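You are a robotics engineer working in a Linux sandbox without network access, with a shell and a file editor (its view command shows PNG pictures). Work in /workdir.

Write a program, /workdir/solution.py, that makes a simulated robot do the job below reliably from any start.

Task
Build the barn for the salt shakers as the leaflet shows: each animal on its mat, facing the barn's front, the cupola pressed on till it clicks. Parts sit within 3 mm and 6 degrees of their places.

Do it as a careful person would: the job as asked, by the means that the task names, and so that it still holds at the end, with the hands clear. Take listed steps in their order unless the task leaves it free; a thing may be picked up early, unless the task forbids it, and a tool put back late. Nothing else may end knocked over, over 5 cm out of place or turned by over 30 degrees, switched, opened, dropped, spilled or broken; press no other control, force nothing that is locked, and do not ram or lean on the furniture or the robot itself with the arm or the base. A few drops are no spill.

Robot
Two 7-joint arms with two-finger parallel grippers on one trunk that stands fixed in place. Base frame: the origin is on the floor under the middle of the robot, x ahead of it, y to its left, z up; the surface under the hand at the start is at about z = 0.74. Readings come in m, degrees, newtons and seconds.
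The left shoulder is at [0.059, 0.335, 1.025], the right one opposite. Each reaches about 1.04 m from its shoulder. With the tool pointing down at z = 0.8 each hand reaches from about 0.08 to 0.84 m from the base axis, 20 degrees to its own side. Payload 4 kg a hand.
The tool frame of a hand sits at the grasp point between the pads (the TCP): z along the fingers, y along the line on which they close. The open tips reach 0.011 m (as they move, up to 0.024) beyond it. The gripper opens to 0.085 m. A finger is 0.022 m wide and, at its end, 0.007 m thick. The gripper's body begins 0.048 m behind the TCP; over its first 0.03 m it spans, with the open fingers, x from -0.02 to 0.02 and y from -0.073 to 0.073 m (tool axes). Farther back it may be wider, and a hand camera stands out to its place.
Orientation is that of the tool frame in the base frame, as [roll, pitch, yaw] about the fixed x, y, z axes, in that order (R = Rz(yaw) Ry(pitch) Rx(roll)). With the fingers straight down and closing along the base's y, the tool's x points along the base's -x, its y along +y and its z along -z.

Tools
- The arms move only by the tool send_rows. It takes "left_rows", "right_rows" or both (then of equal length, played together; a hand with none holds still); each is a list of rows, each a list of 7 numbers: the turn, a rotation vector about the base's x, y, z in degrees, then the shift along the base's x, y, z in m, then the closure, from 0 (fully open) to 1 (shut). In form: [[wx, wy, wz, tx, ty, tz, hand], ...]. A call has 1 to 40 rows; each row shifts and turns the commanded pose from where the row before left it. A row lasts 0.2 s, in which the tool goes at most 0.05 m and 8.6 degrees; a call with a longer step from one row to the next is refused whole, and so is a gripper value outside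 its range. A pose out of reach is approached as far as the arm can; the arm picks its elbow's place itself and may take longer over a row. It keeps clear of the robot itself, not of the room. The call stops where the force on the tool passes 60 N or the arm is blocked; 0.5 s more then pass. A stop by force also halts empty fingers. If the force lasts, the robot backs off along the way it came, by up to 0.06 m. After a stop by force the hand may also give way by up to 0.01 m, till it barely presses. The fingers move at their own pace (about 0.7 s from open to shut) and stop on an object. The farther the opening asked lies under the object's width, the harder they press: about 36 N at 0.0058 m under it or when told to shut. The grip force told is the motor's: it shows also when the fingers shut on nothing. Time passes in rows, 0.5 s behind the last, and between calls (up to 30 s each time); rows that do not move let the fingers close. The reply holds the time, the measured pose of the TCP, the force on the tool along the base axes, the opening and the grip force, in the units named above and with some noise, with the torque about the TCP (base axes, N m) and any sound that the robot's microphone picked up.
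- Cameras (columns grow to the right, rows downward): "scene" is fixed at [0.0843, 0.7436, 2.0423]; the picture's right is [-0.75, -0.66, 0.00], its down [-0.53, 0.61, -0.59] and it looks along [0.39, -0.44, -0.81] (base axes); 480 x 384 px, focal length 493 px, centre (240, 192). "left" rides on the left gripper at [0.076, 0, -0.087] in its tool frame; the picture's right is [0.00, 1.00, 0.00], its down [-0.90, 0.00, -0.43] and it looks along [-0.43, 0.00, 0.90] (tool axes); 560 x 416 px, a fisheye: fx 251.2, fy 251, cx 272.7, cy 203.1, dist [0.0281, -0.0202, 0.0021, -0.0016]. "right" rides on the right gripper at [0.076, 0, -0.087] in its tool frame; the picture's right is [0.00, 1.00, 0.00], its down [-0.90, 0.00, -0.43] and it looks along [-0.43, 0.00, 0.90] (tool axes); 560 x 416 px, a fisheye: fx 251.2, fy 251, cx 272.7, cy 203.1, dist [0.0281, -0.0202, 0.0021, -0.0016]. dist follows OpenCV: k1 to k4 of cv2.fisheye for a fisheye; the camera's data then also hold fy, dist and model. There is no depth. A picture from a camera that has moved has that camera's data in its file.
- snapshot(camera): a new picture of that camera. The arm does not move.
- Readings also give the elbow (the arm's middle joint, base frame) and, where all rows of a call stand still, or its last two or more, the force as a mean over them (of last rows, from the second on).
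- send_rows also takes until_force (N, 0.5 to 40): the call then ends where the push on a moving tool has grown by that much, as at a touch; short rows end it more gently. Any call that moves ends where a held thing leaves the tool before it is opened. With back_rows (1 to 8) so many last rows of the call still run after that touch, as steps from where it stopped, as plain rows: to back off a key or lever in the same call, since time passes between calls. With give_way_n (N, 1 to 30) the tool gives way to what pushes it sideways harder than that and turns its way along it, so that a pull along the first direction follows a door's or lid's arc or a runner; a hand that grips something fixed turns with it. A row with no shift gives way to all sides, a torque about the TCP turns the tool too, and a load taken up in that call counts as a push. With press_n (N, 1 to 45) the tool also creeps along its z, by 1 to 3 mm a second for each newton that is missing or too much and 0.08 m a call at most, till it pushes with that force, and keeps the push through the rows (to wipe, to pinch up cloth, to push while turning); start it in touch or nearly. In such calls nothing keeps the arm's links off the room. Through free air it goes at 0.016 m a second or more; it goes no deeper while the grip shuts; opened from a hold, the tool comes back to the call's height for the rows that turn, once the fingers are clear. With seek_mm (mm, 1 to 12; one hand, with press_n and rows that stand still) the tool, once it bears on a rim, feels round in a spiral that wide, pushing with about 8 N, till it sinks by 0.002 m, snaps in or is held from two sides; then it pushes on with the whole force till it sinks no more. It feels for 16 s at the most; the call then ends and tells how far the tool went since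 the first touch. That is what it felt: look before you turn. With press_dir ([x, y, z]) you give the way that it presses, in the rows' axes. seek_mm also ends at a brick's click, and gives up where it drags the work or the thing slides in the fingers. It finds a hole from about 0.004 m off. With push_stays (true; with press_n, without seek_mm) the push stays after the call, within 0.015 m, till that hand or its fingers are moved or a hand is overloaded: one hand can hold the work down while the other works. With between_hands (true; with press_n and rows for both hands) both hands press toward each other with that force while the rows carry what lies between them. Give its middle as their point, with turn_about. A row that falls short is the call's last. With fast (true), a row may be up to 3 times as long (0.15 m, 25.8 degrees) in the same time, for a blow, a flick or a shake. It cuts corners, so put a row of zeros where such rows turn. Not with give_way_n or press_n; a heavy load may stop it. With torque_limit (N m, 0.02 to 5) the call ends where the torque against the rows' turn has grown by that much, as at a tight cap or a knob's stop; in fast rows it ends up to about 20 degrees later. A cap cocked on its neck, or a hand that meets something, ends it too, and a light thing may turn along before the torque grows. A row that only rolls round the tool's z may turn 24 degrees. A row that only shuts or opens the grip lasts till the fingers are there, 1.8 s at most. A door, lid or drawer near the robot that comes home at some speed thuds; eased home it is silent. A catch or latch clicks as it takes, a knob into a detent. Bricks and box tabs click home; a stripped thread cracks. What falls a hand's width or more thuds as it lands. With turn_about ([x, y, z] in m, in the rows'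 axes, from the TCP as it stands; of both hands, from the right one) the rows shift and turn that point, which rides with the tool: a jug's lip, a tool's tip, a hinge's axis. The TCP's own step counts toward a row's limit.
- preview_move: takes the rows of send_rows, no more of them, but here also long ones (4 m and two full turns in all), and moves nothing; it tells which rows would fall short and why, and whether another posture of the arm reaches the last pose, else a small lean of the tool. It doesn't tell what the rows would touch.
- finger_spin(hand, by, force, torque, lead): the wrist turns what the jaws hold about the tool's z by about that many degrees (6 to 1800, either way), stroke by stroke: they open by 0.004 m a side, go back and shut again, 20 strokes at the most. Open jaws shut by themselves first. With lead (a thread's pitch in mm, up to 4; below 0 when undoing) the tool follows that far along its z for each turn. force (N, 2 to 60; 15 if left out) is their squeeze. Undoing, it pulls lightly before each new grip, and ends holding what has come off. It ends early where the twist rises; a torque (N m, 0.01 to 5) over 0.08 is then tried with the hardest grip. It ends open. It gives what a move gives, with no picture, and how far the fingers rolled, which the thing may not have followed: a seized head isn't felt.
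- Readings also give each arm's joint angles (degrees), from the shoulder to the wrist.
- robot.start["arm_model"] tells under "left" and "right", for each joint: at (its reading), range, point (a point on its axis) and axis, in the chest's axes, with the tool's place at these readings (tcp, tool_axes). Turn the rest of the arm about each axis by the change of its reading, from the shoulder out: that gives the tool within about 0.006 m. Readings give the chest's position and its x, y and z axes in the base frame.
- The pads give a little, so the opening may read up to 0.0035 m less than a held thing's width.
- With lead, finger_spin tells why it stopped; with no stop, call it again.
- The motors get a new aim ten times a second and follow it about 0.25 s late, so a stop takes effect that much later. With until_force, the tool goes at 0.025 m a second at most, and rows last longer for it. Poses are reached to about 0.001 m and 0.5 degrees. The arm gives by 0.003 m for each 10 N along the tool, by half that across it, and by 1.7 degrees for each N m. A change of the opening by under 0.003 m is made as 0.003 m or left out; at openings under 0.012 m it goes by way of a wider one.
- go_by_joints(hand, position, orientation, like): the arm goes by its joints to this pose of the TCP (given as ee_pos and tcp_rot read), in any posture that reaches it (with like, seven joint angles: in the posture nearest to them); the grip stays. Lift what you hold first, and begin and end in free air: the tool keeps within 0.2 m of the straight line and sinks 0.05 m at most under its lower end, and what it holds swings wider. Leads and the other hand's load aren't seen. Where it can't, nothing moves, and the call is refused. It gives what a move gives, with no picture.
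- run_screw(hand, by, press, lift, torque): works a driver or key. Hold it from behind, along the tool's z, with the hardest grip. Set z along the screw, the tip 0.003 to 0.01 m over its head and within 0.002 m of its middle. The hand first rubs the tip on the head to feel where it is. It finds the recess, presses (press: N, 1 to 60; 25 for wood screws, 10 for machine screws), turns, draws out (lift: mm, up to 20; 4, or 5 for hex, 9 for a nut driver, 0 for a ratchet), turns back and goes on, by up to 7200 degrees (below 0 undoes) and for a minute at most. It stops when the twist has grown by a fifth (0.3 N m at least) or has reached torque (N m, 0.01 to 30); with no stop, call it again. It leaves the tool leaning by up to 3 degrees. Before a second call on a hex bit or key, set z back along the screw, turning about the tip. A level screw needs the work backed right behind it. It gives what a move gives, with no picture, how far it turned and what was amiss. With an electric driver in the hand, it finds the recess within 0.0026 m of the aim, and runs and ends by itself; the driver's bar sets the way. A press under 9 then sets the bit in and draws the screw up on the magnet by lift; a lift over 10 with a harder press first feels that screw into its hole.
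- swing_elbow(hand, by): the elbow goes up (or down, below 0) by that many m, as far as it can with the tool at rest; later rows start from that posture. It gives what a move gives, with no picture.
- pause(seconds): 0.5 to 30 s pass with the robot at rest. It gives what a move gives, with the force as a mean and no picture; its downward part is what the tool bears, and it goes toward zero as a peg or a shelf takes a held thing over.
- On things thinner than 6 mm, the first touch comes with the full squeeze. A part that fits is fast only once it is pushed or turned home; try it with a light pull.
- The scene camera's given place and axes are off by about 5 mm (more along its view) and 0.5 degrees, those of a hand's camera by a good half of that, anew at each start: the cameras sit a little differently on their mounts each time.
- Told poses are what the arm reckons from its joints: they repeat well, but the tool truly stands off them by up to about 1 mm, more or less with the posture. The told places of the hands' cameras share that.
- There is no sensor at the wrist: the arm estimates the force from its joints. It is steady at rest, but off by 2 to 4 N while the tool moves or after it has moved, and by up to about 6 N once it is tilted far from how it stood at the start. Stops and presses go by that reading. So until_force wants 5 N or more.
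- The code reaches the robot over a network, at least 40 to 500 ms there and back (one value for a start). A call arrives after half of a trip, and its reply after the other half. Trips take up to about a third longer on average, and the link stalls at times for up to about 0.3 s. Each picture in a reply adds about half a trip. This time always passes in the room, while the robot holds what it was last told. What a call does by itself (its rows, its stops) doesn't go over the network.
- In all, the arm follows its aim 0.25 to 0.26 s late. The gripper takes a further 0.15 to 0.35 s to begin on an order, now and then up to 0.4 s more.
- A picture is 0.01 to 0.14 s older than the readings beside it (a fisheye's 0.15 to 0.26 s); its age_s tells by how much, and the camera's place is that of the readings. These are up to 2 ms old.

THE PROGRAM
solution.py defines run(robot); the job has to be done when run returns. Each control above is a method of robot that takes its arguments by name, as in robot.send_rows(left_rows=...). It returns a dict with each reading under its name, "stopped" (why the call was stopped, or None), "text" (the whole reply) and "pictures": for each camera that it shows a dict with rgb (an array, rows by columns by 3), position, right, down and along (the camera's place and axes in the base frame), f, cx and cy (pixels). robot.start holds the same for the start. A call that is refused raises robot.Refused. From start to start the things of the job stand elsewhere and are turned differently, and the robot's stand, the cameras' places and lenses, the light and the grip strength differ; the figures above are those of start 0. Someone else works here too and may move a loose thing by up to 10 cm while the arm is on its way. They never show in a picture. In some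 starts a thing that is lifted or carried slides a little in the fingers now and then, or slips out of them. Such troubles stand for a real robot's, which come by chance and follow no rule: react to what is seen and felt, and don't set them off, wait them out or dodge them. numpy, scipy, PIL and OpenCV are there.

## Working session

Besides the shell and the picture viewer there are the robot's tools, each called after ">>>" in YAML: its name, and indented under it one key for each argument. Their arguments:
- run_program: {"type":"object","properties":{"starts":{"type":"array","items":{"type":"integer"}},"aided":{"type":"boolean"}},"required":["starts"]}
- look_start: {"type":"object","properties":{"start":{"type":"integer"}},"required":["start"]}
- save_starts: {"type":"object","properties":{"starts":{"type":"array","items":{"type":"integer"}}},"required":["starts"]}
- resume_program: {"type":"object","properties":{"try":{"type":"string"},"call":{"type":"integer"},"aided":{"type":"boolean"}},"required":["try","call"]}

Start 0 reads:
time: 0.0
left_ee_pos: [0.4856, 0.2432, 1.0264]
left_tcp_rot: [180.0, 0.0, -179.8]
left_ft_force: [0.0, 0.0, 0.0]
left_ft_torque: [0.0, 0.0, 0.0]
left_width: 0.0853
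left_finger_force: 0.1
left_joint angles: [-9.1, 21.1, -29.3, 87.1, 10.5, 74.6, 158.4]
left_elbow: [0.206, 0.3601, 1.4178]
right_ee_pos: [0.5234, -0.1452, 0.9866]
right_tcp_rot: [180.0, 0.0, -180.0]
right_ft_force: [0.0, 0.0, 0.0]
right_ft_torque: [0.0, 0.0, 0.0]
right_width: 0.0853
right_finger_force: 0.1
right_joint angles: [3.5, 31.9, -30.6, 79.1, 16.2, 73.4, 145.2]
right_elbow: [0.279, -0.323, 1.3839]
chest position: [-0.0001, 0.0002, 1.0248]
chest axes: [[1.0, 0.0, 0.0], [0.0, 1.0, 0.0], [0.0, 0.0, 1.0]]
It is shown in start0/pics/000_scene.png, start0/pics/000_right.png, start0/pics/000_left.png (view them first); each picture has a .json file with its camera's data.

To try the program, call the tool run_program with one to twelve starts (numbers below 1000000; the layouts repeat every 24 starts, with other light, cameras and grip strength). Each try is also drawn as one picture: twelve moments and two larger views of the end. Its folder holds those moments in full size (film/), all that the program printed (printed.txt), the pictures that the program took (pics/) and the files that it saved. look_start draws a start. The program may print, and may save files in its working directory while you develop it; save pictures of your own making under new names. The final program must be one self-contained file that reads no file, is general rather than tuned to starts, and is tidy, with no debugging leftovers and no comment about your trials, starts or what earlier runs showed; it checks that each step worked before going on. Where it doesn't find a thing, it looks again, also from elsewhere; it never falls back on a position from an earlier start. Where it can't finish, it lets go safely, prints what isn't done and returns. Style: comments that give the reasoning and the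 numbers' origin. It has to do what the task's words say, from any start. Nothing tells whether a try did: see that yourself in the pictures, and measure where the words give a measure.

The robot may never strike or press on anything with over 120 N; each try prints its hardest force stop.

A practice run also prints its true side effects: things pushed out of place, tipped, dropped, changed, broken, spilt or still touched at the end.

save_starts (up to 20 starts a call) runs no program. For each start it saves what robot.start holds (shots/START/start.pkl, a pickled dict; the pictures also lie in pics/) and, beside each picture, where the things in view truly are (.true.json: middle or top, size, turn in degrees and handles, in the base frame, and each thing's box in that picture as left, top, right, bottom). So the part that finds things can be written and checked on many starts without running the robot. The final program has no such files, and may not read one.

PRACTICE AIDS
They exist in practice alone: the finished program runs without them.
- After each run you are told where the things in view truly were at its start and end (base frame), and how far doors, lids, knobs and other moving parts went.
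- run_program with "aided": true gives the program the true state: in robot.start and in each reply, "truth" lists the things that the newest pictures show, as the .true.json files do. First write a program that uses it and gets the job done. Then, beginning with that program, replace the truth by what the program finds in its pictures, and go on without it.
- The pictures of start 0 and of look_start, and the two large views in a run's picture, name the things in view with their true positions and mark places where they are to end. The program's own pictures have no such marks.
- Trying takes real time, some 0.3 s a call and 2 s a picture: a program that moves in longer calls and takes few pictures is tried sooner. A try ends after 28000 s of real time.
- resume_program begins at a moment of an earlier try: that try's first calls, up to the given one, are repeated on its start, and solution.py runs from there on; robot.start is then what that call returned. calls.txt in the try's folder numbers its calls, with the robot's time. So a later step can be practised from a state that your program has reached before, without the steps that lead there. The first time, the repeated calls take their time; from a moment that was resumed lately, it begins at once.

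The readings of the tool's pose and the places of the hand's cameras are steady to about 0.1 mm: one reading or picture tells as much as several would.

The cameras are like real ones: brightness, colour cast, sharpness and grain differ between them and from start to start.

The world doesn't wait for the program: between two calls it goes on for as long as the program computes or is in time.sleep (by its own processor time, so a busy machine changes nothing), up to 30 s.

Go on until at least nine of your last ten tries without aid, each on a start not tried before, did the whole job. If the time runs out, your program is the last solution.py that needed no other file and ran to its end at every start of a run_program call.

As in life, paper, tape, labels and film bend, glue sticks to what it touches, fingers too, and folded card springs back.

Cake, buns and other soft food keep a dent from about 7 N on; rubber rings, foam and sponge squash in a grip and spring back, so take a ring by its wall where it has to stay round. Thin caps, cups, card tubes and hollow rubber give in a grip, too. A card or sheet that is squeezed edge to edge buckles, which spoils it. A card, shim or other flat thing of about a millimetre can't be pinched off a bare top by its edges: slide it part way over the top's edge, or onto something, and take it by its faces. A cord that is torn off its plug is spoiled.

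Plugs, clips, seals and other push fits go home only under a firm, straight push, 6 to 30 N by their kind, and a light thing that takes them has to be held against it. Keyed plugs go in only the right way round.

```bash
cd /workdir; ls -laR . | head -50; cat start0/pics/*.json; nproc; free -g; python3 -c "import cv2, scipy, numpy; print(cv2.__version__, scipy.__version__, numpy.__version__)"; pip list 2>/dev/null
```

```text
.:
total 16
drwxr-xr-x  4 agent agent 4096 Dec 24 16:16 .
drwxr-xr-x 22 root  root  4096 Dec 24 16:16 ..
drwxr-xr-x  2 agent agent 4096 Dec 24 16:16 pics
drwxr-xr-x  3 agent agent 4096 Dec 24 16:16 start0

./pics:
total 8
drwxr-xr-x 2 agent agent 4096 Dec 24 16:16 .
drwxr-xr-x 4 agent agent 4096 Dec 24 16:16 ..

./start0:
total 12
drwxr-xr-x 3 agent agent 4096 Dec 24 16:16 .
drwxr-xr-x 4 agent agent 4096 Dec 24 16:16 ..
drwxr-xr-x 2 agent agent 4096 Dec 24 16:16 pics

./start0/pics:
total 1040
drwxr-xr-x 2 agent agent   4096 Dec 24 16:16 .
drwxr-xr-x 3 agent agent   4096 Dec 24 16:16 ..
-rw-r--r-- 1 agent agent    271 Jan  1  1970 000_left.json
-rw-r--r-- 1 agent agent 370031 Jan  1  1970 000_left.png
-rw-r--r-- 1 agent agent    271 Jan  1  1970 000_right.json
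-rw-r--r-- 1 agent agent 322071 Jan  1  1970 000_right.png
-rw-r--r-- 1 agent agent    199 Jan  1  1970 000_scene.json
-rw-r--r-- 1 agent agent 346165 Jan  1  1970 000_scene.png
{"position": [0.4092, 0.2433, 1.1133], "right": [-0.0043, 1.0, 0.0002], "down": [0.9029, 0.0038, 0.4299], "along": [0.4299, 0.002, -0.9029], "f": 251.2, "cx": 272.7, "cy": 203.1, "fy": 251.0, "dist": [0.0281, -0.0202, 0.0021, -0.0016], "model": "fisheye", "age_s": 0.224}{"position": [0.4472, -0.145, 1.0736], "right": [-0.0012, 1.0, 0.0003], "down": [0.9025, 0.001, 0.4307], "along": [0.4307, 0.0009, -0.9025], "f": 251.2, "cx": 272.7, "cy": 203.1, "fy": 251.0, "dist": [0.0281, -0.0202, 0.0021, -0.0016], "model": "fisheye", "age_s": 0.218}{"position": [0.0843, 0.7436, 2.0423], "right": [-0.7492, -0.6623, 0.0], "down": [-0.5349, 0.6051, -0.5896], "along": [0.3905, -0.4418, -0.8077], "f": 492.8, "cx": 240.0, "cy": 192.0, "age_s": 0.106}2
               total        used        free      shared  buff/cache   available
Mem:               3           0           3           0           0           3
Swap:              0           0           0
4.12.0 1.16.1 2.3.5
```

View /workdir/start0/pics/000_scene.png

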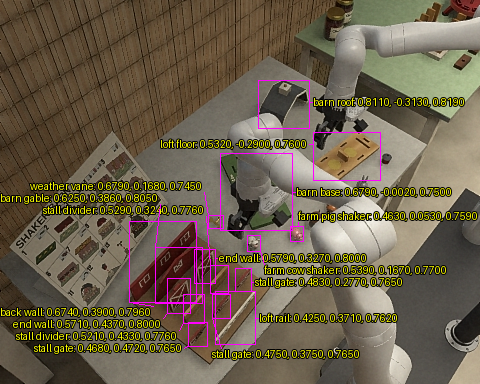

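View /workdir/start0/pics/000_right.png

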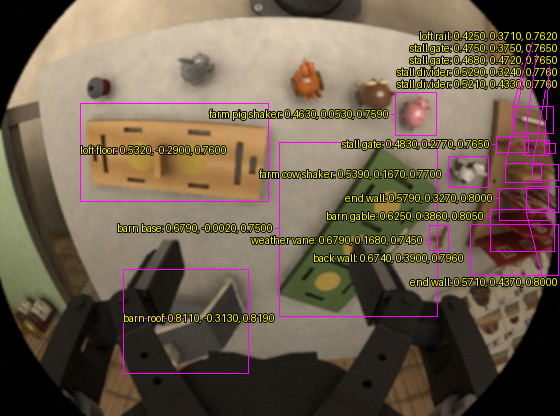

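View /workdir/start0/pics/000_left.png

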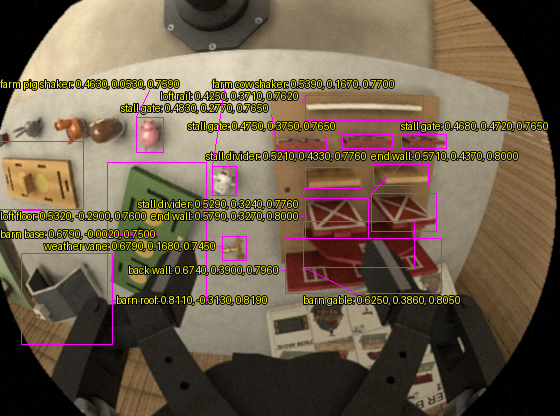

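>>> save_starts:
  starts: [0,1,2,3,4,5,6,7,8,9,10,11,12,13,14,15,16,17,18,19]

```text
shots/0: start.pkl, pics/000_scene.true.json, pics/000_right.true.json, pics/000_left.true.json
shots/1: start.pkl, pics/000_scene.true.json, pics/000_right.true.json, pics/000_left.true.json
shots/2: start.pkl, pics/000_scene.true.json, pics/000_right.true.json, pics/000_left.true.json
shots/3: start.pkl, pics/000_scene.true.json, pics/000_right.true.json, pics/000_left.true.json
shots/4: start.pkl, pics/000_scene.true.json, pics/000_right.true.json, pics/000_left.true.json
shots/5: start.pkl, pics/000_scene.true.json, pics/000_right.true.json, pics/000_left.true.json
shots/6: start.pkl, pics/000_scene.true.json, pics/000_right.true.json, pics/000_left.true.json
shots/7: start.pkl, pics/000_scene.true.json, pics/000_right.true.json, pics/000_left.true.json
shots/8: start.pkl, pics/000_scene.true.json, pics/000_right.true.json, pics/000_left.true.json
shots/9: start.pkl, pics/000_scene.true.json, pics/000_right.true.json, pics/000_left.true.json
shots/10: start.pkl, pics/000_scene.true.json, pics/000_right.true.json, pics/000_left.true.json
shots/11: start.pkl, pics/000_scene.true.json, pics/000_right.true.json, pics/000_left.true.json
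shots/12: start.pkl, pics/000_scene.true.json, pics/000_right.true.json, pics/000_left.true.json
shots/13: start.pkl, pics/000_scene.true.json, pics/000_right.true.json, pics/000_left.true.json
shots/14: start.pkl, pics/000_scene.true.json, pics/000_right.true.json, pics/000_left.true.json
shots/15: start.pkl, pics/000_scene.true.json, pics/000_right.true.json, pics/000_left.true.json
shots/16: start.pkl, pics/000_scene.true.json, pics/000_right.true.json, pics/000_left.true.json
shots/17: start.pkl, pics/000_scene.true.json, pics/000_right.true.json, pics/000_left.true.json
shots/18: start.pkl, pics/000_scene.true.json, pics/000_right.true.json, pics/000_left.true.json
shots/19: start.pkl, pics/000_scene.true.json, pics/000_right.true.json, pics/000_left.true.json
```

>>> look_start:
  start: 1

```text
time: 0.0
left_ee_pos: [0.478, 0.2586, 1.0284]
left_tcp_rot: [180.0, 0.0, 180.0]
left_ft_force: [0.0, 0.0, 0.0]
left_ft_torque: [0.0, 0.0, 0.0]
left_width: 0.0853
left_finger_force: 0.1
left_joint angles: [-30.7, 29.0, -63.1, 88.2, 26.2, 78.9, 145.4]
left_elbow: [0.227, 0.4389, 1.3949]
right_ee_pos: [0.5144, -0.1746, 1.0008]
right_tcp_rot: [180.0, 0.0, -180.0]
right_ft_force: [0.0, 0.0, 0.0]
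right_ft_torque: [0.0, 0.0, 0.0]
right_width: 0.0853
right_finger_force: 0.1
right_joint angles: [-8.1, 32.3, -45.2, 80.9, 23.0, 76.2, 141.9]
right_elbow: [0.2781, -0.3679, 1.3828]
chest position: [-0.0001, 0.0001, 1.0248]
chest axes: [[1.0, -0.0002, 0.0], [0.0002, 1.0, 0.0], [0.0, 0.0, 1.0]]
pictures: runs/002_start1/pics/000_scene.png, runs/002_start1/pics/000_right.png, runs/002_start1/pics/000_left.png
```

```bash
cd /workdir; ls -R shots/0 runs; python3 -c "
import json,pickle
for c in ['scene','left','right']:
    d=json.load(open(f'shots/0/pics/000_{c}.true.json'))
    print(c, type(d))
    if isinstance(d,dict):
        for k,v in d.items():
            if isinstance(v,list):
                for x in v: print('  ',x)
            else: print(k,v)
    else:
        for x in d: print('  ',x)
s=pickle.load(open('shots/0/start.pkl','rb'))
for k,v in s.items():
    if k!='pictures': print(k,v)
print({k:{a:(b.shape if hasattr(b,'shape') else b) for a,b in v.items()} for k,v in s['pictures'].items()})
"
```

```text
runs:
002_start1

runs/002_start1:
pics

runs/002_start1/pics:
000_left.json
000_left.png
000_right.json
000_right.png
000_scene.json
000_scene.png

shots/0:
pics
start.pkl

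shots/0/pics:
000_left.json
000_left.png
000_left.true.json
000_right.json
000_right.png
000_right.true.json
000_scene.json
000_scene.png
000_scene.true.json
scene <class 'dict'>
time_s 0.0
   {'name': 'barn base', 'centre': [0.679, -0.002, 0.75], 'size': [0.296, 0.132, 0.02], 'yaw': 152.0, 'tilt': 0, 'foot_top_z': [0.74, 0.76], 'box': [220, 153, 292, 230]}
   {'name': 'back wall', 'centre': [0.674, 0.39, 0.796], 'size': [0.257, 0.008, 0.099], 'yaw': -86.0, 'tilt': 0, 'foot_top_z': [0.746, 0.845], 'box': [129, 221, 196, 302]}
   {'name': 'end wall', 'centre': [0.571, 0.437, 0.8], 'size': [0.072, 0.008, 0.109], 'yaw': -86.0, 'tilt': 0, 'foot_top_z': [0.746, 0.855], 'box': [167, 278, 190, 313]}
   {'name': 'end wall', 'centre': [0.579, 0.327, 0.8], 'size': [0.072, 0.008, 0.109], 'yaw': -86.0, 'tilt': 0, 'foot_top_z': [0.746, 0.855], 'box': [194, 249, 215, 283]}
   {'name': 'stall divider', 'centre': [0.521, 0.433, 0.776], 'size': [0.072, 0.008, 0.06], 'yaw': -86.0, 'tilt': 0, 'foot_top_z': [0.746, 0.806], 'box': [183, 294, 204, 323]}
   {'name': 'stall divider', 'centre': [0.529, 0.324, 0.776], 'size': [0.072, 0.008, 0.06], 'yaw': -86.0, 'tilt': 0, 'foot_top_z': [0.746, 0.806], 'box': [210, 265, 228, 293]}
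   {'name': 'stall gate', 'centre': [0.468, 0.472, 0.765], 'size': [0.068, 0.006, 0.038], 'yaw': -86.0, 'tilt': 0, 'foot_top_z': [0.746, 0.784], 'box': [188, 322, 207, 346]}
   {'name': 'stall gate', 'centre': [0.475, 0.375, 0.765], 'size': [0.068, 0.006, 0.038], 'yaw': -86.0, 'tilt': 0, 'foot_top_z': [0.746, 0.784], 'box': [212, 294, 230, 318]}
   {'name': 'stall gate', 'centre': [0.483, 0.277, 0.765], 'size': [0.068, 0.006, 0.038], 'yaw': -86.0, 'tilt': 0, 'foot_top_z': [0.746, 0.784], 'box': [235, 268, 251, 291]}
   {'name': 'barn gable', 'centre': [0.625, 0.386, 0.805], 'size': [0.19, 0.006, 0.119], 'yaw': -86.0, 'tilt': 0, 'foot_top_z': [0.746, 0.865], 'box': [155, 247, 202, 303]}
   {'name': 'loft rail', 'centre': [0.425, 0.371, 0.762], 'size': [0.17, 0.006, 0.032], 'yaw': -86.0, 'tilt': 0, 'foot_top_z': [0.746, 0.778], 'box': [215, 291, 255, 344]}
   {'name': 'loft floor', 'centre': [0.532, -0.29, 0.76], 'size': [0.276, 0.102, 0.04], 'yaw': 83.0, 'tilt': 0, 'foot_top_z': [0.74, 0.78], 'box': [313, 132, 380, 180]}
   {'name': 'barn roof', 'centre': [0.811, -0.313, 0.819], 'size': [0.228, 0.094, 0.159], 'yaw': 100.0, 'tilt': 0, 'foot_top_z': [0.74, 0.899], 'box': [258, 80, 309, 128]}
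   {'name': 'weather vane', 'centre': [0.679, 0.168, 0.745], 'size': [0.052, 0.012, 0.041], 'yaw': -178.0, 'tilt': 100, 'foot_top_z': [0.735, 0.755], 'box': [208, 215, 223, 228]}
   {'name': 'farm cow shaker', 'centre': [0.539, 0.167, 0.77], 'size': [0.029, 0.047, 0.06], 'yaw': -115.0, 'tilt': 0, 'foot_top_z': [0.74, 0.8], 'box': [247, 235, 260, 251]}
   {'name': 'farm pig shaker', 'centre': [0.463, 0.053, 0.759], 'size': [0.029, 0.047, 0.039], 'yaw': -105.0, 'tilt': 0, 'foot_top_z': [0.74, 0.779], 'box': [290, 226, 303, 241]}
left <class 'dict'>
time_s 0.0
   {'name': 'barn base', 'centre': [0.679, -0.002, 0.75], 'size': [0.296, 0.132, 0.02], 'yaw': 152.0, 'tilt': 0, 'foot_top_z': [0.74, 0.76], 'box': [107, 162, 206, 301]}
   {'name': 'back wall', 'centre': [0.674, 0.39, 0.796], 'size': [0.257, 0.008, 0.099], 'yaw': -86.0, 'tilt': 0, 'foot_top_z': [0.746, 0.845], 'box': [285, 238, 441, 293]}
   {'name': 'end wall', 'centre': [0.571, 0.437, 0.8], 'size': [0.072, 0.008, 0.109], 'yaw': -86.0, 'tilt': 0, 'foot_top_z': [0.746, 0.855], 'box': [371, 193, 436, 231]}
   {'name': 'end wall', 'centre': [0.579, 0.327, 0.8], 'size': [0.072, 0.008, 0.109], 'yaw': -86.0, 'tilt': 0, 'foot_top_z': [0.746, 0.855], 'box': [305, 198, 368, 238]}
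   {'name': 'stall divider', 'centre': [0.521, 0.433, 0.776], 'size': [0.072, 0.008, 0.06], 'yaw': -86.0, 'tilt': 0, 'foot_top_z': [0.746, 0.806], 'box': [373, 164, 428, 185]}
   {'name': 'stall divider', 'centre': [0.529, 0.324, 0.776], 'size': [0.072, 0.008, 0.06], 'yaw': -86.0, 'tilt': 0, 'foot_top_z': [0.746, 0.806], 'box': [305, 167, 361, 188]}
   {'name': 'stall gate', 'centre': [0.468, 0.472, 0.765], 'size': [0.068, 0.006, 0.038], 'yaw': -86.0, 'tilt': 0, 'foot_top_z': [0.746, 0.784], 'box': [401, 134, 446, 148]}
   {'name': 'stall gate', 'centre': [0.475, 0.375, 0.765], 'size': [0.068, 0.006, 0.038], 'yaw': -86.0, 'tilt': 0, 'foot_top_z': [0.746, 0.784], 'box': [342, 134, 392, 148]}
   {'name': 'stall gate', 'centre': [0.483, 0.277, 0.765], 'size': [0.068, 0.006, 0.038], 'yaw': -86.0, 'tilt': 0, 'foot_top_z': [0.746, 0.784], 'box': [275, 137, 326, 150]}
   {'name': 'barn gable', 'centre': [0.625, 0.386, 0.805], 'size': [0.19, 0.006, 0.119], 'yaw': -86.0, 'tilt': 0, 'foot_top_z': [0.746, 0.865], 'box': [303, 221, 414, 267]}
   {'name': 'loft rail', 'centre': [0.425, 0.371, 0.762], 'size': [0.17, 0.006, 0.032], 'yaw': -86.0, 'tilt': 0, 'foot_top_z': [0.746, 0.778], 'box': [305, 95, 423, 120]}
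   {'name': 'loft floor', 'centre': [0.532, -0.29, 0.76], 'size': [0.276, 0.102, 0.04], 'yaw': 83.0, 'tilt': 0, 'foot_top_z': [0.74, 0.78], 'box': [-1, 141, 83, 209]}
   {'name': 'barn roof', 'centre': [0.811, -0.313, 0.819], 'size': [0.228, 0.094, 0.159], 'yaw': 100.0, 'tilt': 0, 'foot_top_z': [0.74, 0.899], 'box': [21, 253, 112, 344]}
   {'name': 'weather vane', 'centre': [0.679, 0.168, 0.745], 'size': [0.052, 0.012, 0.041], 'yaw': -178.0, 'tilt': 100, 'foot_top_z': [0.735, 0.755], 'box': [222, 236, 246, 260]}
   {'name': 'farm cow shaker', 'centre': [0.539, 0.167, 0.77], 'size': [0.029, 0.047, 0.06], 'yaw': -115.0, 'tilt': 0, 'foot_top_z': [0.74, 0.8], 'box': [212, 166, 236, 195]}
   {'name': 'farm pig shaker', 'centre': [0.463, 0.053, 0.759], 'size': [0.029, 0.047, 0.039], 'yaw': -105.0, 'tilt': 0, 'foot_top_z': [0.74, 0.779], 'box': [136, 117, 163, 152]}
right <class 'dict'>
time_s 0.0
   {'name': 'barn base', 'centre': [0.679, -0.002, 0.75], 'size': [0.296, 0.132, 0.02], 'yaw': 152.0, 'tilt': 0, 'foot_top_z': [0.74, 0.76], 'box': [279, 142, 437, 316]}
   {'name': 'back wall', 'centre': [0.674, 0.39, 0.796], 'size': [0.257, 0.008, 0.099], 'yaw': -86.0, 'tilt': 0, 'foot_top_z': [0.746, 0.845], 'box': [470, 224, 558, 275]}
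   {'name': 'end wall', 'centre': [0.571, 0.437, 0.8], 'size': [0.072, 0.008, 0.109], 'yaw': -86.0, 'tilt': 0, 'foot_top_z': [0.746, 0.855], 'box': [526, 186, 558, 212]}
   {'name': 'end wall', 'centre': [0.579, 0.327, 0.8], 'size': [0.072, 0.008, 0.109], 'yaw': -86.0, 'tilt': 0, 'foot_top_z': [0.746, 0.855], 'box': [499, 188, 548, 220]}
   {'name': 'stall divider', 'centre': [0.521, 0.433, 0.776], 'size': [0.072, 0.008, 0.06], 'yaw': -86.0, 'tilt': 0, 'foot_top_z': [0.746, 0.806], 'box': [532, 164, 558, 180]}
   {'name': 'stall divider', 'centre': [0.529, 0.324, 0.776], 'size': [0.072, 0.008, 0.06], 'yaw': -86.0, 'tilt': 0, 'foot_top_z': [0.746, 0.806], 'box': [505, 163, 541, 182]}
   {'name': 'stall gate', 'centre': [0.468, 0.472, 0.765], 'size': [0.068, 0.006, 0.038], 'yaw': -86.0, 'tilt': 0, 'foot_top_z': [0.746, 0.784], 'box': [544, 143, 555, 153]}
   {'name': 'stall gate', 'centre': [0.475, 0.375, 0.765], 'size': [0.068, 0.006, 0.038], 'yaw': -86.0, 'tilt': 0, 'foot_top_z': [0.746, 0.784], 'box': [524, 140, 549, 155]}
   {'name': 'stall gate', 'centre': [0.483, 0.277, 0.765], 'size': [0.068, 0.006, 0.038], 'yaw': -86.0, 'tilt': 0, 'foot_top_z': [0.746, 0.784], 'box': [496, 136, 528, 152]}
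   {'name': 'barn gable', 'centre': [0.625, 0.386, 0.805], 'size': [0.19, 0.006, 0.119], 'yaw': -86.0, 'tilt': 0, 'foot_top_z': [0.746, 0.865], 'box': [490, 209, 554, 251]}
   {'name': 'loft rail', 'centre': [0.425, 0.371, 0.762], 'size': [0.17, 0.006, 0.032], 'yaw': -86.0, 'tilt': 0, 'foot_top_z': [0.746, 0.778], 'box': [512, 106, 553, 133]}
   {'name': 'loft floor', 'centre': [0.532, -0.29, 0.76], 'size': [0.276, 0.102, 0.04], 'yaw': 83.0, 'tilt': 0, 'foot_top_z': [0.74, 0.78], 'box': [80, 103, 268, 201]}
   {'name': 'barn roof', 'centre': [0.811, -0.313, 0.819], 'size': [0.228, 0.094, 0.159], 'yaw': 100.0, 'tilt': 0, 'foot_top_z': [0.74, 0.899], 'box': [123, 269, 248, 373]}
   {'name': 'weather vane', 'centre': [0.679, 0.168, 0.745], 'size': [0.052, 0.012, 0.041], 'yaw': -178.0, 'tilt': 100, 'foot_top_z': [0.735, 0.755], 'box': [429, 225, 448, 250]}
   {'name': 'farm cow shaker', 'centre': [0.539, 0.167, 0.77], 'size': [0.029, 0.047, 0.06], 'yaw': -115.0, 'tilt': 0, 'foot_top_z': [0.74, 0.8], 'box': [448, 156, 488, 187]}
   {'name': 'farm pig shaker', 'centre': [0.463, 0.053, 0.759], 'size': [0.029, 0.047, 0.039], 'yaw': -105.0, 'tilt': 0, 'foot_top_z': [0.74, 0.779], 'box': [395, 92, 436, 135]}
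stopped None
text time: 0.0
left_ee_pos: [0.4856, 0.2432, 1.0264]
left_tcp_rot: [180.0, 0.0, -179.8]
left_ft_force: [0.0, 0.0, 0.0]
left_ft_torque: [0.0, 0.0, 0.0]
left_width: 0.0853
left_finger_force: 0.1
left_joint angles: [-9.1, 21.1, -29.3, 87.1, 10.5, 74.6, 158.4]
left_elbow: [0.206, 0.3601, 1.4178]
right_ee_pos: [0.5234, -0.1452, 0.9866]
right_tcp_rot: [180.0, 0.0, -180.0]
right_ft_force: [0.0, 0.0, 0.0]
right_ft_torque: [0.0, 0.0, 0.0]
right_width: 0.0853
right_finger_force: 0.1
right_joint angles: [3.5, 31.9, -30.6, 79.1, 16.2, 73.4, 145.2]
right_elbow: [0.279, -0.323, 1.3839]
chest position: [-0.0001, 0.0002, 1.0248]
chest axes: [[1.0, 0.0, 0.0], [0.0, 1.0, 0.0], [0.0, 0.0, 1.0]]
time 0.0
left_ee_pos [0.4856, 0.2432, 1.0264]
left_tcp_rot [180.0, 0.0, -179.8]
left_ft_force [0.0, 0.0, 0.0]
left_ft_torque [0.0, 0.0, 0.0]
left_width 0.0853
left_finger_force 0.1
left_joint angles [-9.1, 21.1, -29.3, 87.1, 10.5, 74.6, 158.4]
left_elbow [0.206, 0.3601, 1.4178]
right_ee_pos [0.5234, -0.1452, 0.9866]
right_tcp_rot [180.0, 0.0, -180.0]
right_ft_force [0.0, 0.0, 0.0]
right_ft_torque [0.0, 0.0, 0.0]
right_width 0.0853
right_finger_force 0.1
right_joint angles [3.5, 31.9, -30.6, 79.1, 16.2, 73.4, 145.2]
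right_elbow [0.279, -0.323, 1.3839]
chest position [-0.0001, 0.0002, 1.0248]
chest axes [[1.0, 0.0, 0.0], [0.0, 1.0, 0.0], [0.0, 0.0, 1.0]]
arm_model {'left': {'at': [-9.1, 21.13, -29.29, 87.07, 10.54, 74.6, 158.45], 'range': [[-175.0, 175.0], [-126.0, 126.0], [-175.0, 175.0], [2.0, 145.0], [-175.0, 175.0], [-117.0, 117.0], [-175.0, 175.0]], 'point': [[0.06, 0.33, -0.1284], [0.0592, 0.3353, 0.0], [0.133, 0.3536, 0.1962], [0.2059, 0.3597, 0.3936], [0.391, 0.2805, 0.3392], [0.4861, 0.2432, 0.311], [0.4859, 0.2431, 0.1435]], 'axis': [[0.0, 0.0, -1.0], [-0.1582, 0.9874, 0.0], [0.356, 0.057, 0.9327], [0.3126, 0.9334, -0.1764], [0.8977, -0.351, -0.2663], [0.3642, 0.9313, 0.0], [-0.0008, 0.0003, -1.0]], 'slides': [False, False, False, False, False, False, False], 'tcp': [0.4858, 0.2431, 0.0015], 'tool_axes': [[-1.0, -0.0034, 0.0008], [-0.0034, 1.0, 0.0003], [-0.0008, 0.0003, -1.0]]}, 'right': {'at': [3.45, 31.86, -30.57, 79.06, 16.25, 73.42, 145.18], 'range': [[-175.0, 175.0], [-126.0, 126.0], [-175.0, 175.0], [2.0, 145.0], [-175.0, 175.0], [-117.0, 117.0], [-175.0, 175.0]], 'point': [[0.06, -0.33, -0.1284], [0.0603, -0.3354, 0.0], [0.1715, -0.335, 0.1787], [0.2793, -0.323, 0.3591], [0.4402, -0.2036, 0.3014], [0.5234, -0.1454, 0.2712], [0.5233, -0.1452, 0.1037]], 'axis': [[0.0, 0.0, 1.0], [-0.0602, 0.9982, 0.0], [-0.5269, -0.0318, -0.8494], [-0.483, 0.8334, 0.2684], [-0.7866, -0.5477, 0.285], [-0.5713, 0.8207, 0.0003], [-0.0002, -0.0004, 1.0]], 'slides': [False, False, False, False, False, False, False], 'tcp': [0.5234, -0.1451, -0.0383], 'tool_axes': [[-1.0, -0.0004, -0.0002], [-0.0004, 1.0, 0.0004], [0.0002, 0.0004, -1.0]]}}
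{'scene': {'position': (3,), 'right': (3,), 'down': (3,), 'along': (3,), 'f': 492.8, 'cx': 240.0, 'cy': 192.0, 'age_s': 0.106, 'rgb': (384, 480, 3)}, 'right': {'position': (3,), 'right': (3,), 'down': (3,), 'along': (3,), 'f': 251.2, 'cx': 272.7, 'cy': 203.1, 'fy': 251.0, 'dist': (4,), 'model': 'fisheye', 'age_s': 0.218, 'rgb': (416, 560, 3)}, 'left': {'position': (3,), 'right': (3,), 'down': (3,), 'along': (3,), 'f': 251.2, 'cx': 272.7, 'cy': 203.1, 'fy': 251.0, 'dist': (4,), 'model': 'fisheye', 'age_s': 0.224, 'rgb': (416, 560, 3)}}
```

```bash
cd /workdir; mkdir -p v; cat > mont.py <<'EOF'
import sys, cv2, numpy as np
def mont(files, out, cols=3, scale=1.0, labels=None):
    ims=[cv2.imread(f) if isinstance(f,str) else f for f in files]
    h=max(i.shape[0] for i in ims); w=max(i.shape[1] for i in ims)
    rows=(len(ims)+cols-1)//cols
    M=np.zeros((rows*h,cols*w,3),np.uint8)
    for k,i in enumerate(ims):
        i=i.copy()
        if labels: cv2.putText(i,str(labels[k]),(4,16),0,0.5,(0,255,255),1)
        M[k//cols*h:k//cols*h+i.shape[0],k%cols*w:k%cols*w+i.shape[1]]=i
    if scale!=1: M=cv2.resize(M,None,fx=scale,fy=scale,interpolation=cv2.INTER_CUBIC if scale>1 else cv2.INTER_AREA)
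    cv2.imwrite(out,M)
if __name__=='__main__':
    mont(sys.argv[4:],sys.argv[1],int(sys.argv[2]),float(sys.argv[3]),[f.split('/')[-1] if 'shots' not in f else f.split('/')[1] for f in sys.argv[4:]])
EOF
python3 mont.py v/a.png 1 3 shots/0/pics/000_scene.png
python3 mont.py v/b.png 1 2.5 shots/0/pics/000_left.png
python3 mont.py v/c.png 1 2.5 shots/0/pics/000_right.png
python3 mont.py v/d.png 4 1 shots/{0,1,2,3,4,5,6,7,8,9,10,11}/pics/000_scene.png
```

```text
(no output)
```

View /workdir/v/a.png

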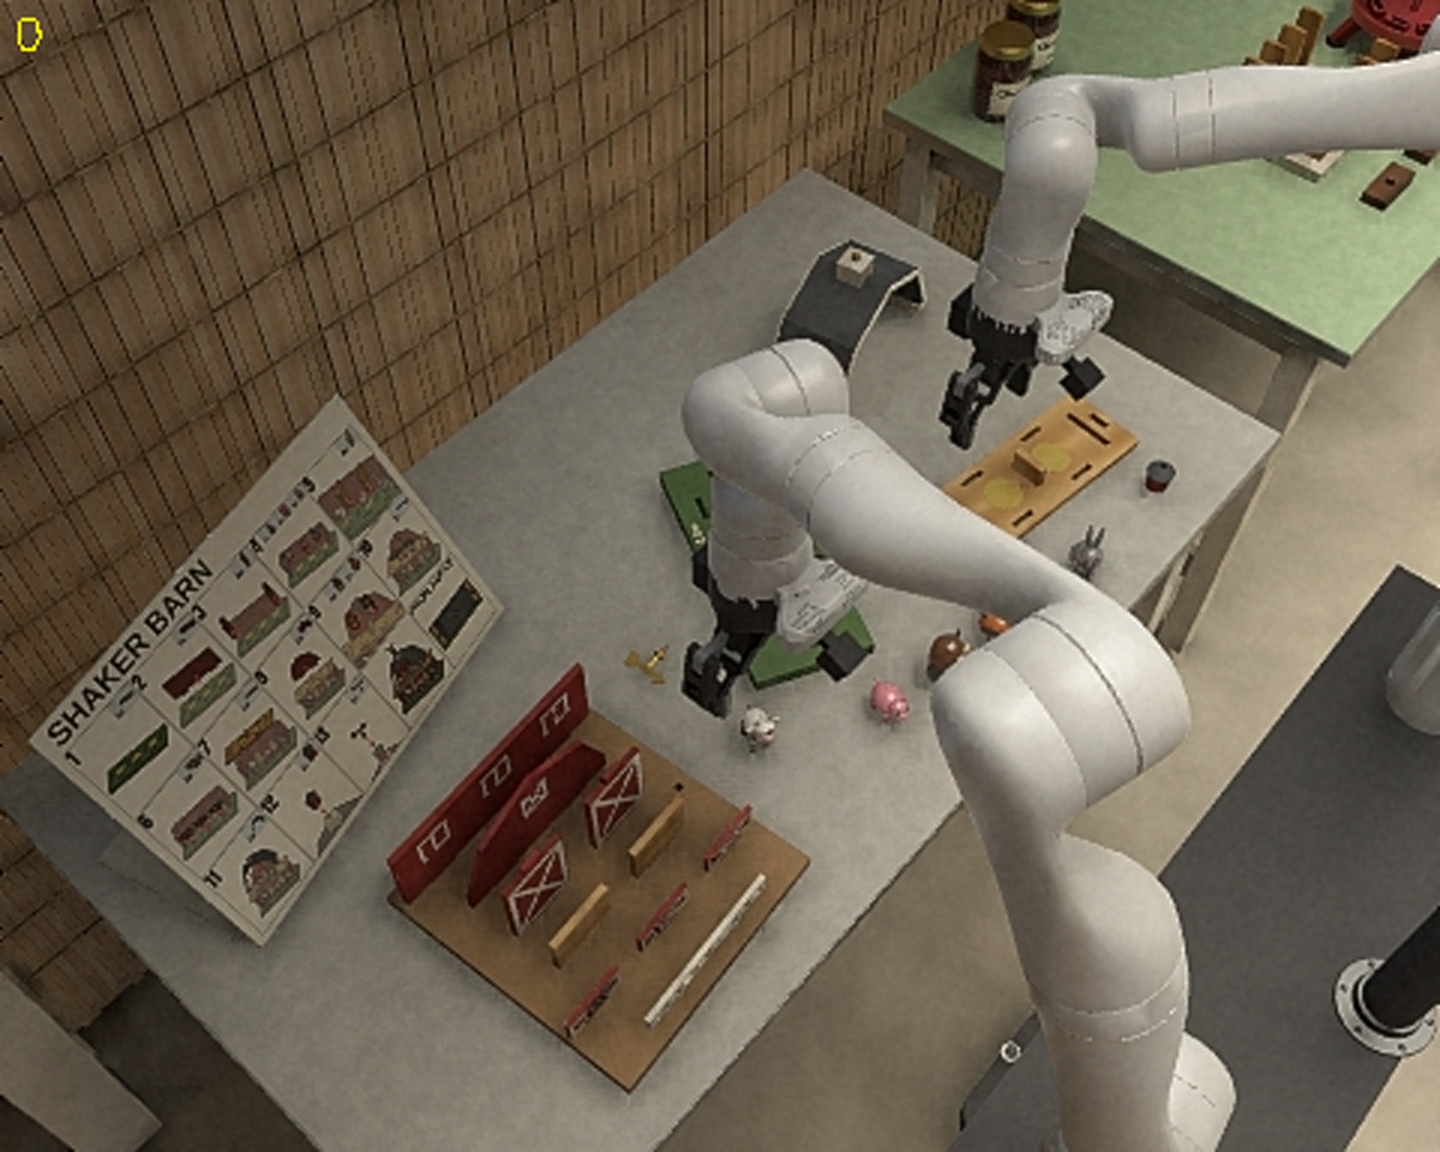

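View /workdir/v/b.png

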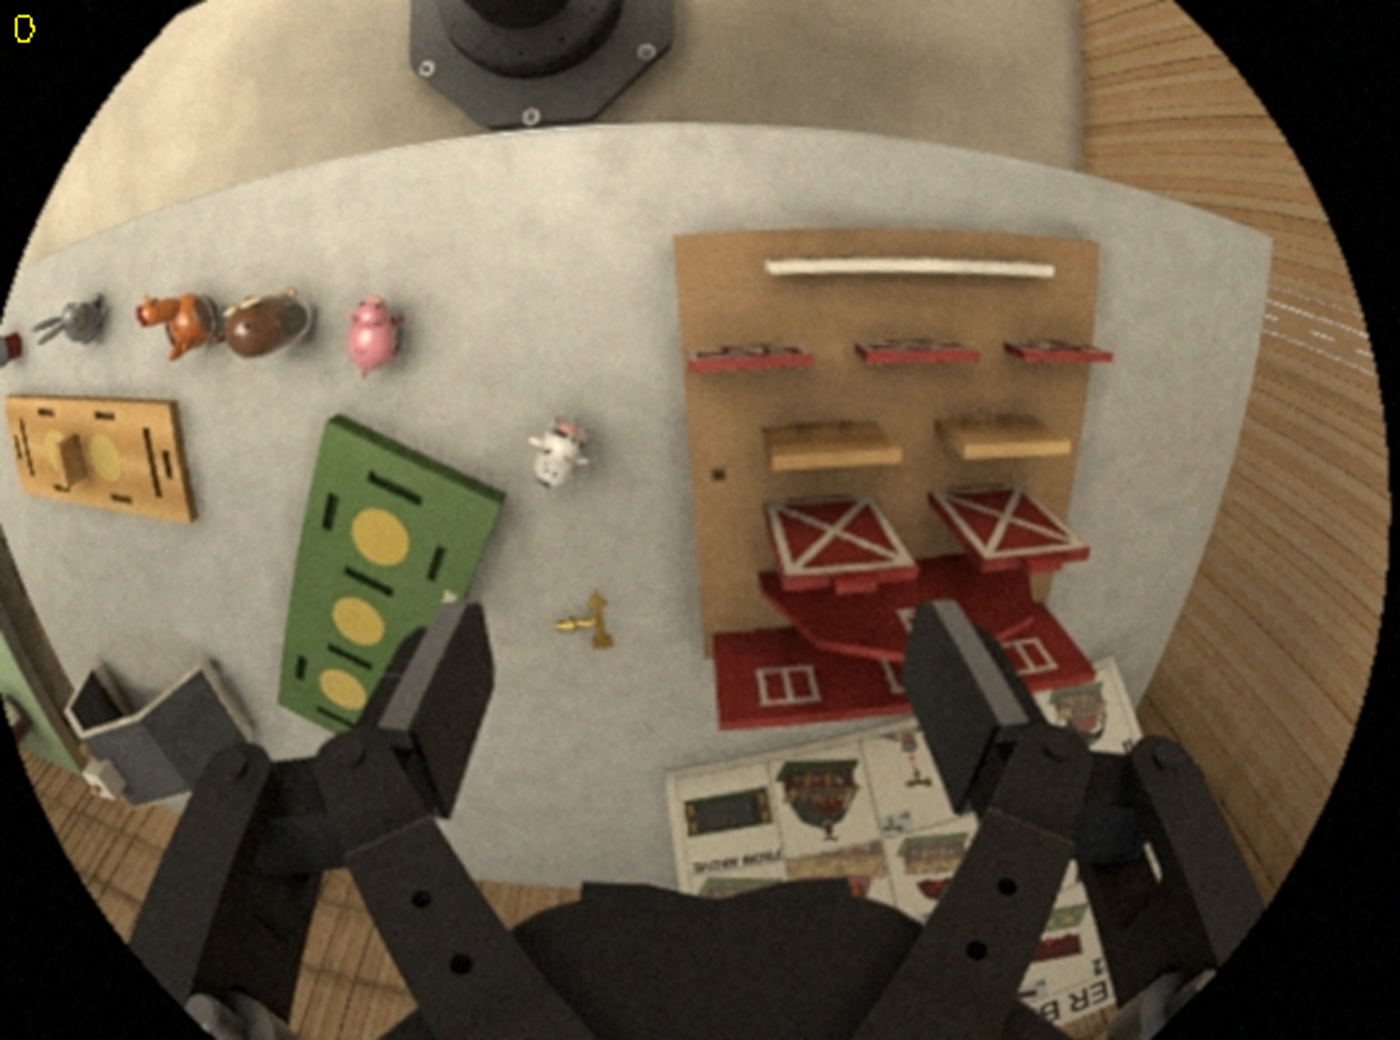

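View /workdir/v/c.png

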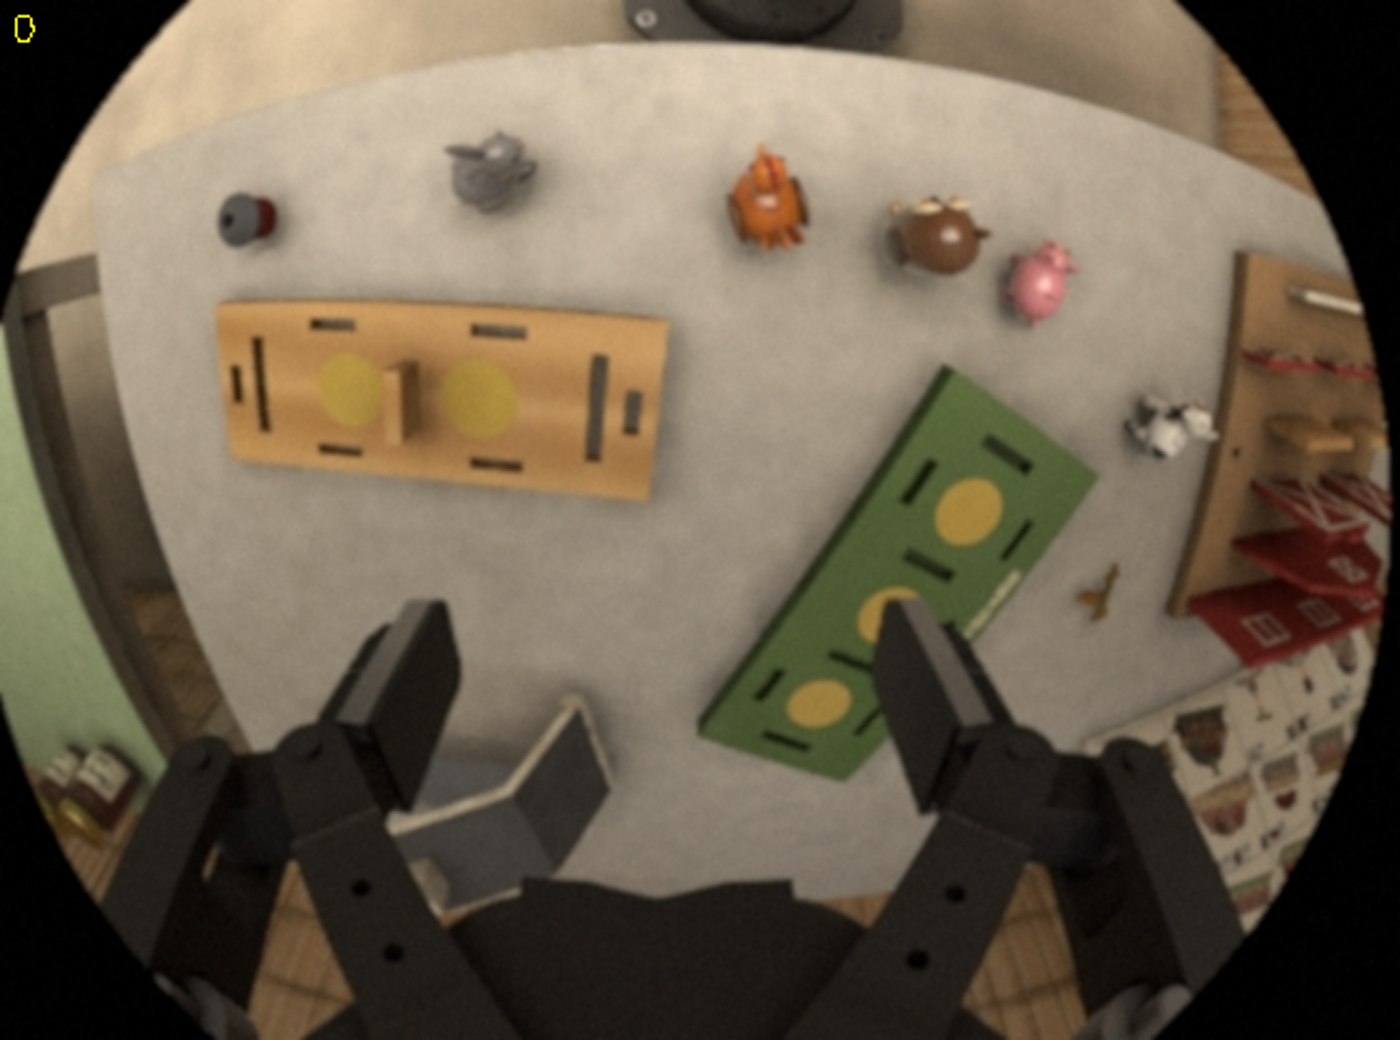

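View /workdir/v/d.png

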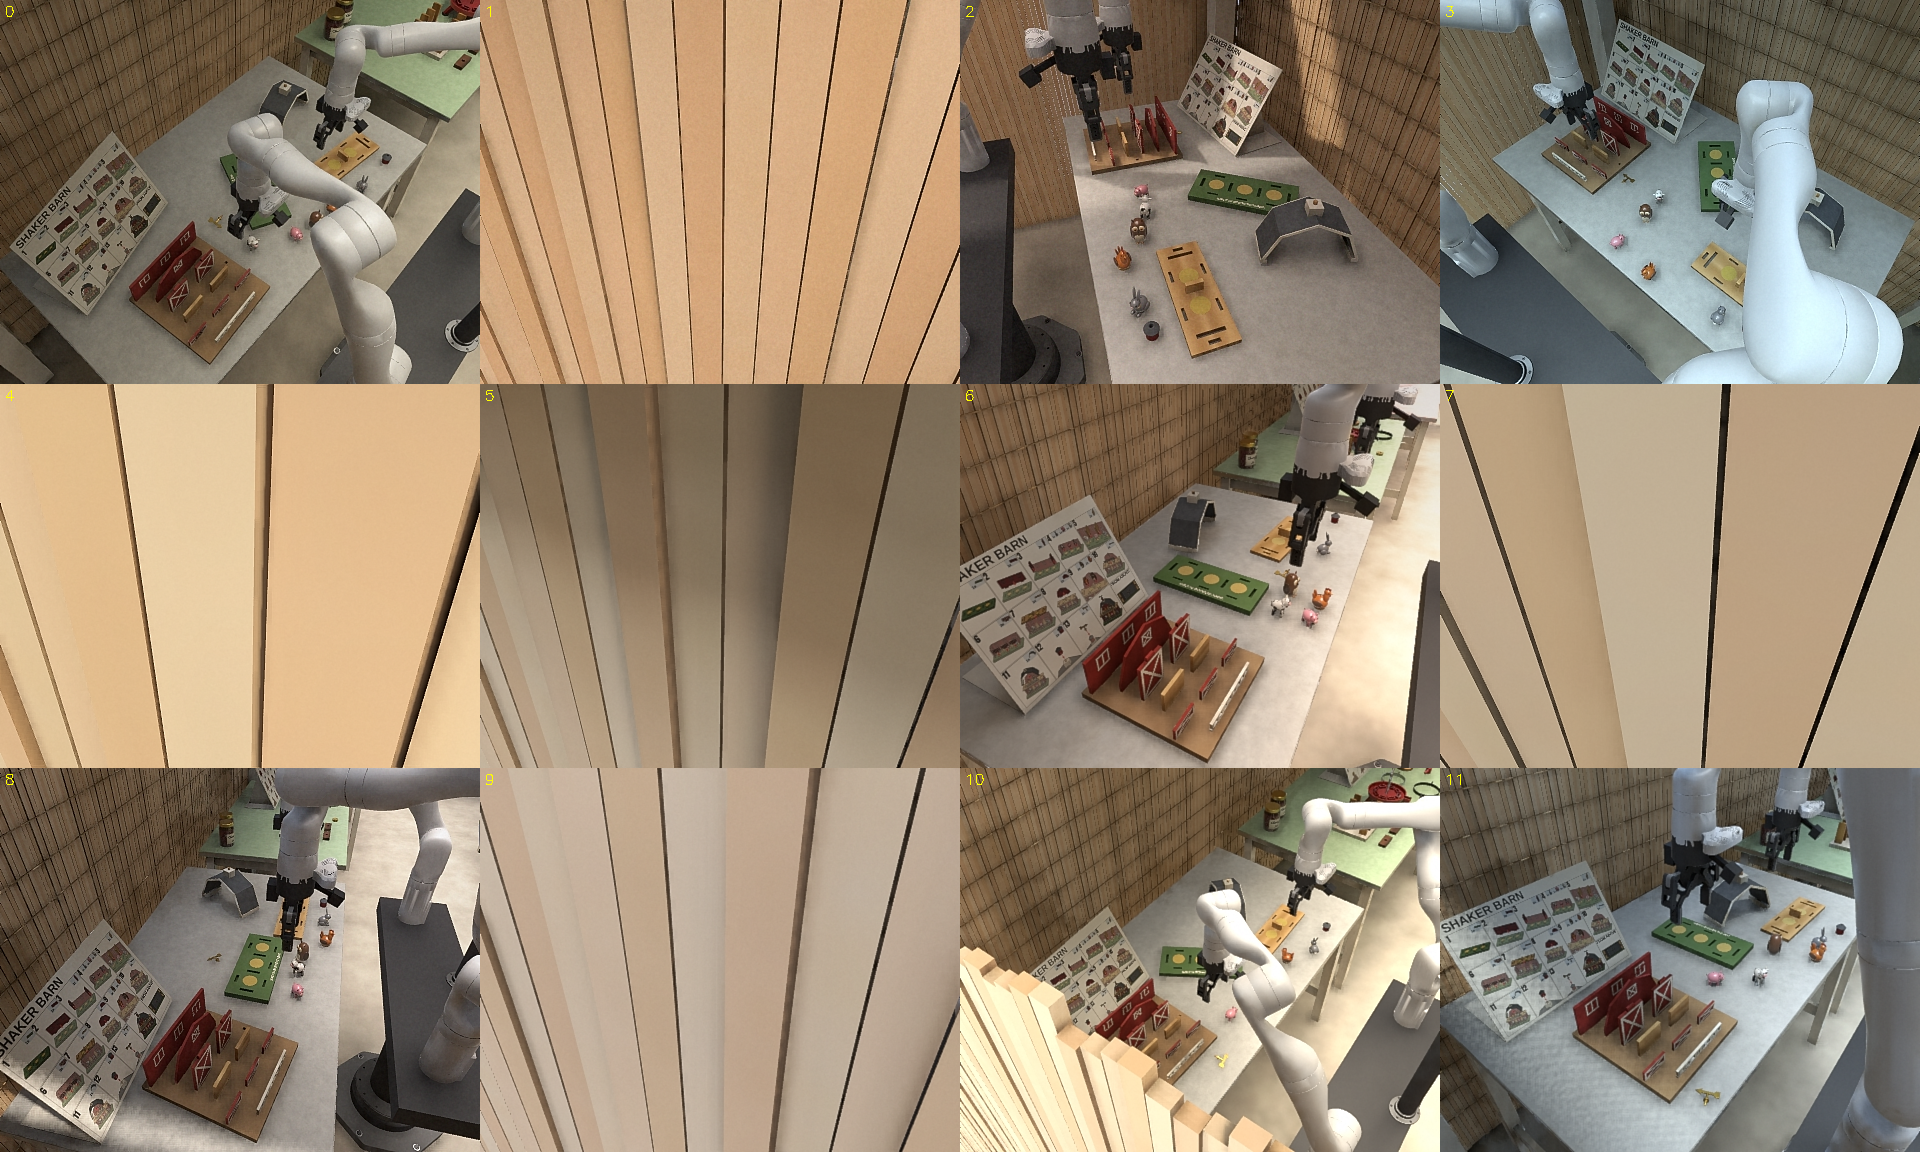

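>>> save_starts:
  starts: [20,21,22,23,24,25,26,27,28,29,30,31,32,33,34,35,36,37,38,39]

```text
shots/20: start.pkl, pics/000_scene.true.json, pics/000_right.true.json, pics/000_left.true.json
shots/21: start.pkl, pics/000_scene.true.json, pics/000_right.true.json, pics/000_left.true.json
shots/22: start.pkl, pics/000_scene.true.json, pics/000_right.true.json, pics/000_left.true.json
shots/23: start.pkl, pics/000_scene.true.json, pics/000_right.true.json, pics/000_left.true.json
shots/24: start.pkl, pics/000_scene.true.json, pics/000_right.true.json, pics/000_left.true.json
shots/25: start.pkl, pics/000_scene.true.json, pics/000_right.true.json, pics/000_left.true.json
shots/26: start.pkl, pics/000_scene.true.json, pics/000_right.true.json, pics/000_left.true.json
shots/27: start.pkl, pics/000_scene.true.json, pics/000_right.true.json, pics/000_left.true.json
shots/28: start.pkl, pics/000_scene.true.json, pics/000_right.true.json, pics/000_left.true.json
shots/29: start.pkl, pics/000_scene.true.json, pics/000_right.true.json, pics/000_left.true.json
shots/30: start.pkl, pics/000_scene.true.json, pics/000_right.true.json, pics/000_left.true.json
shots/31: start.pkl, pics/000_scene.true.json, pics/000_right.true.json, pics/000_left.true.json
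shots/32: start.pkl, pics/000_scene.true.json, pics/000_right.true.json, pics/000_left.true.json
shots/33: start.pkl, pics/000_scene.true.json, pics/000_right.true.json, pics/000_left.true.json
shots/34: start.pkl, pics/000_scene.true.json, pics/000_right.true.json, pics/000_left.true.json
shots/35: start.pkl, pics/000_scene.true.json, pics/000_right.true.json, pics/000_left.true.json
shots/36: start.pkl, pics/000_scene.true.json, pics/000_right.true.json, pics/000_left.true.json
shots/37: start.pkl, pics/000_scene.true.json, pics/000_right.true.json, pics/000_left.true.json
shots/38: start.pkl, pics/000_scene.true.json, pics/000_right.true.json, pics/000_left.true.json
shots/39: start.pkl, pics/000_scene.true.json, pics/000_right.true.json, pics/000_left.true.json
```

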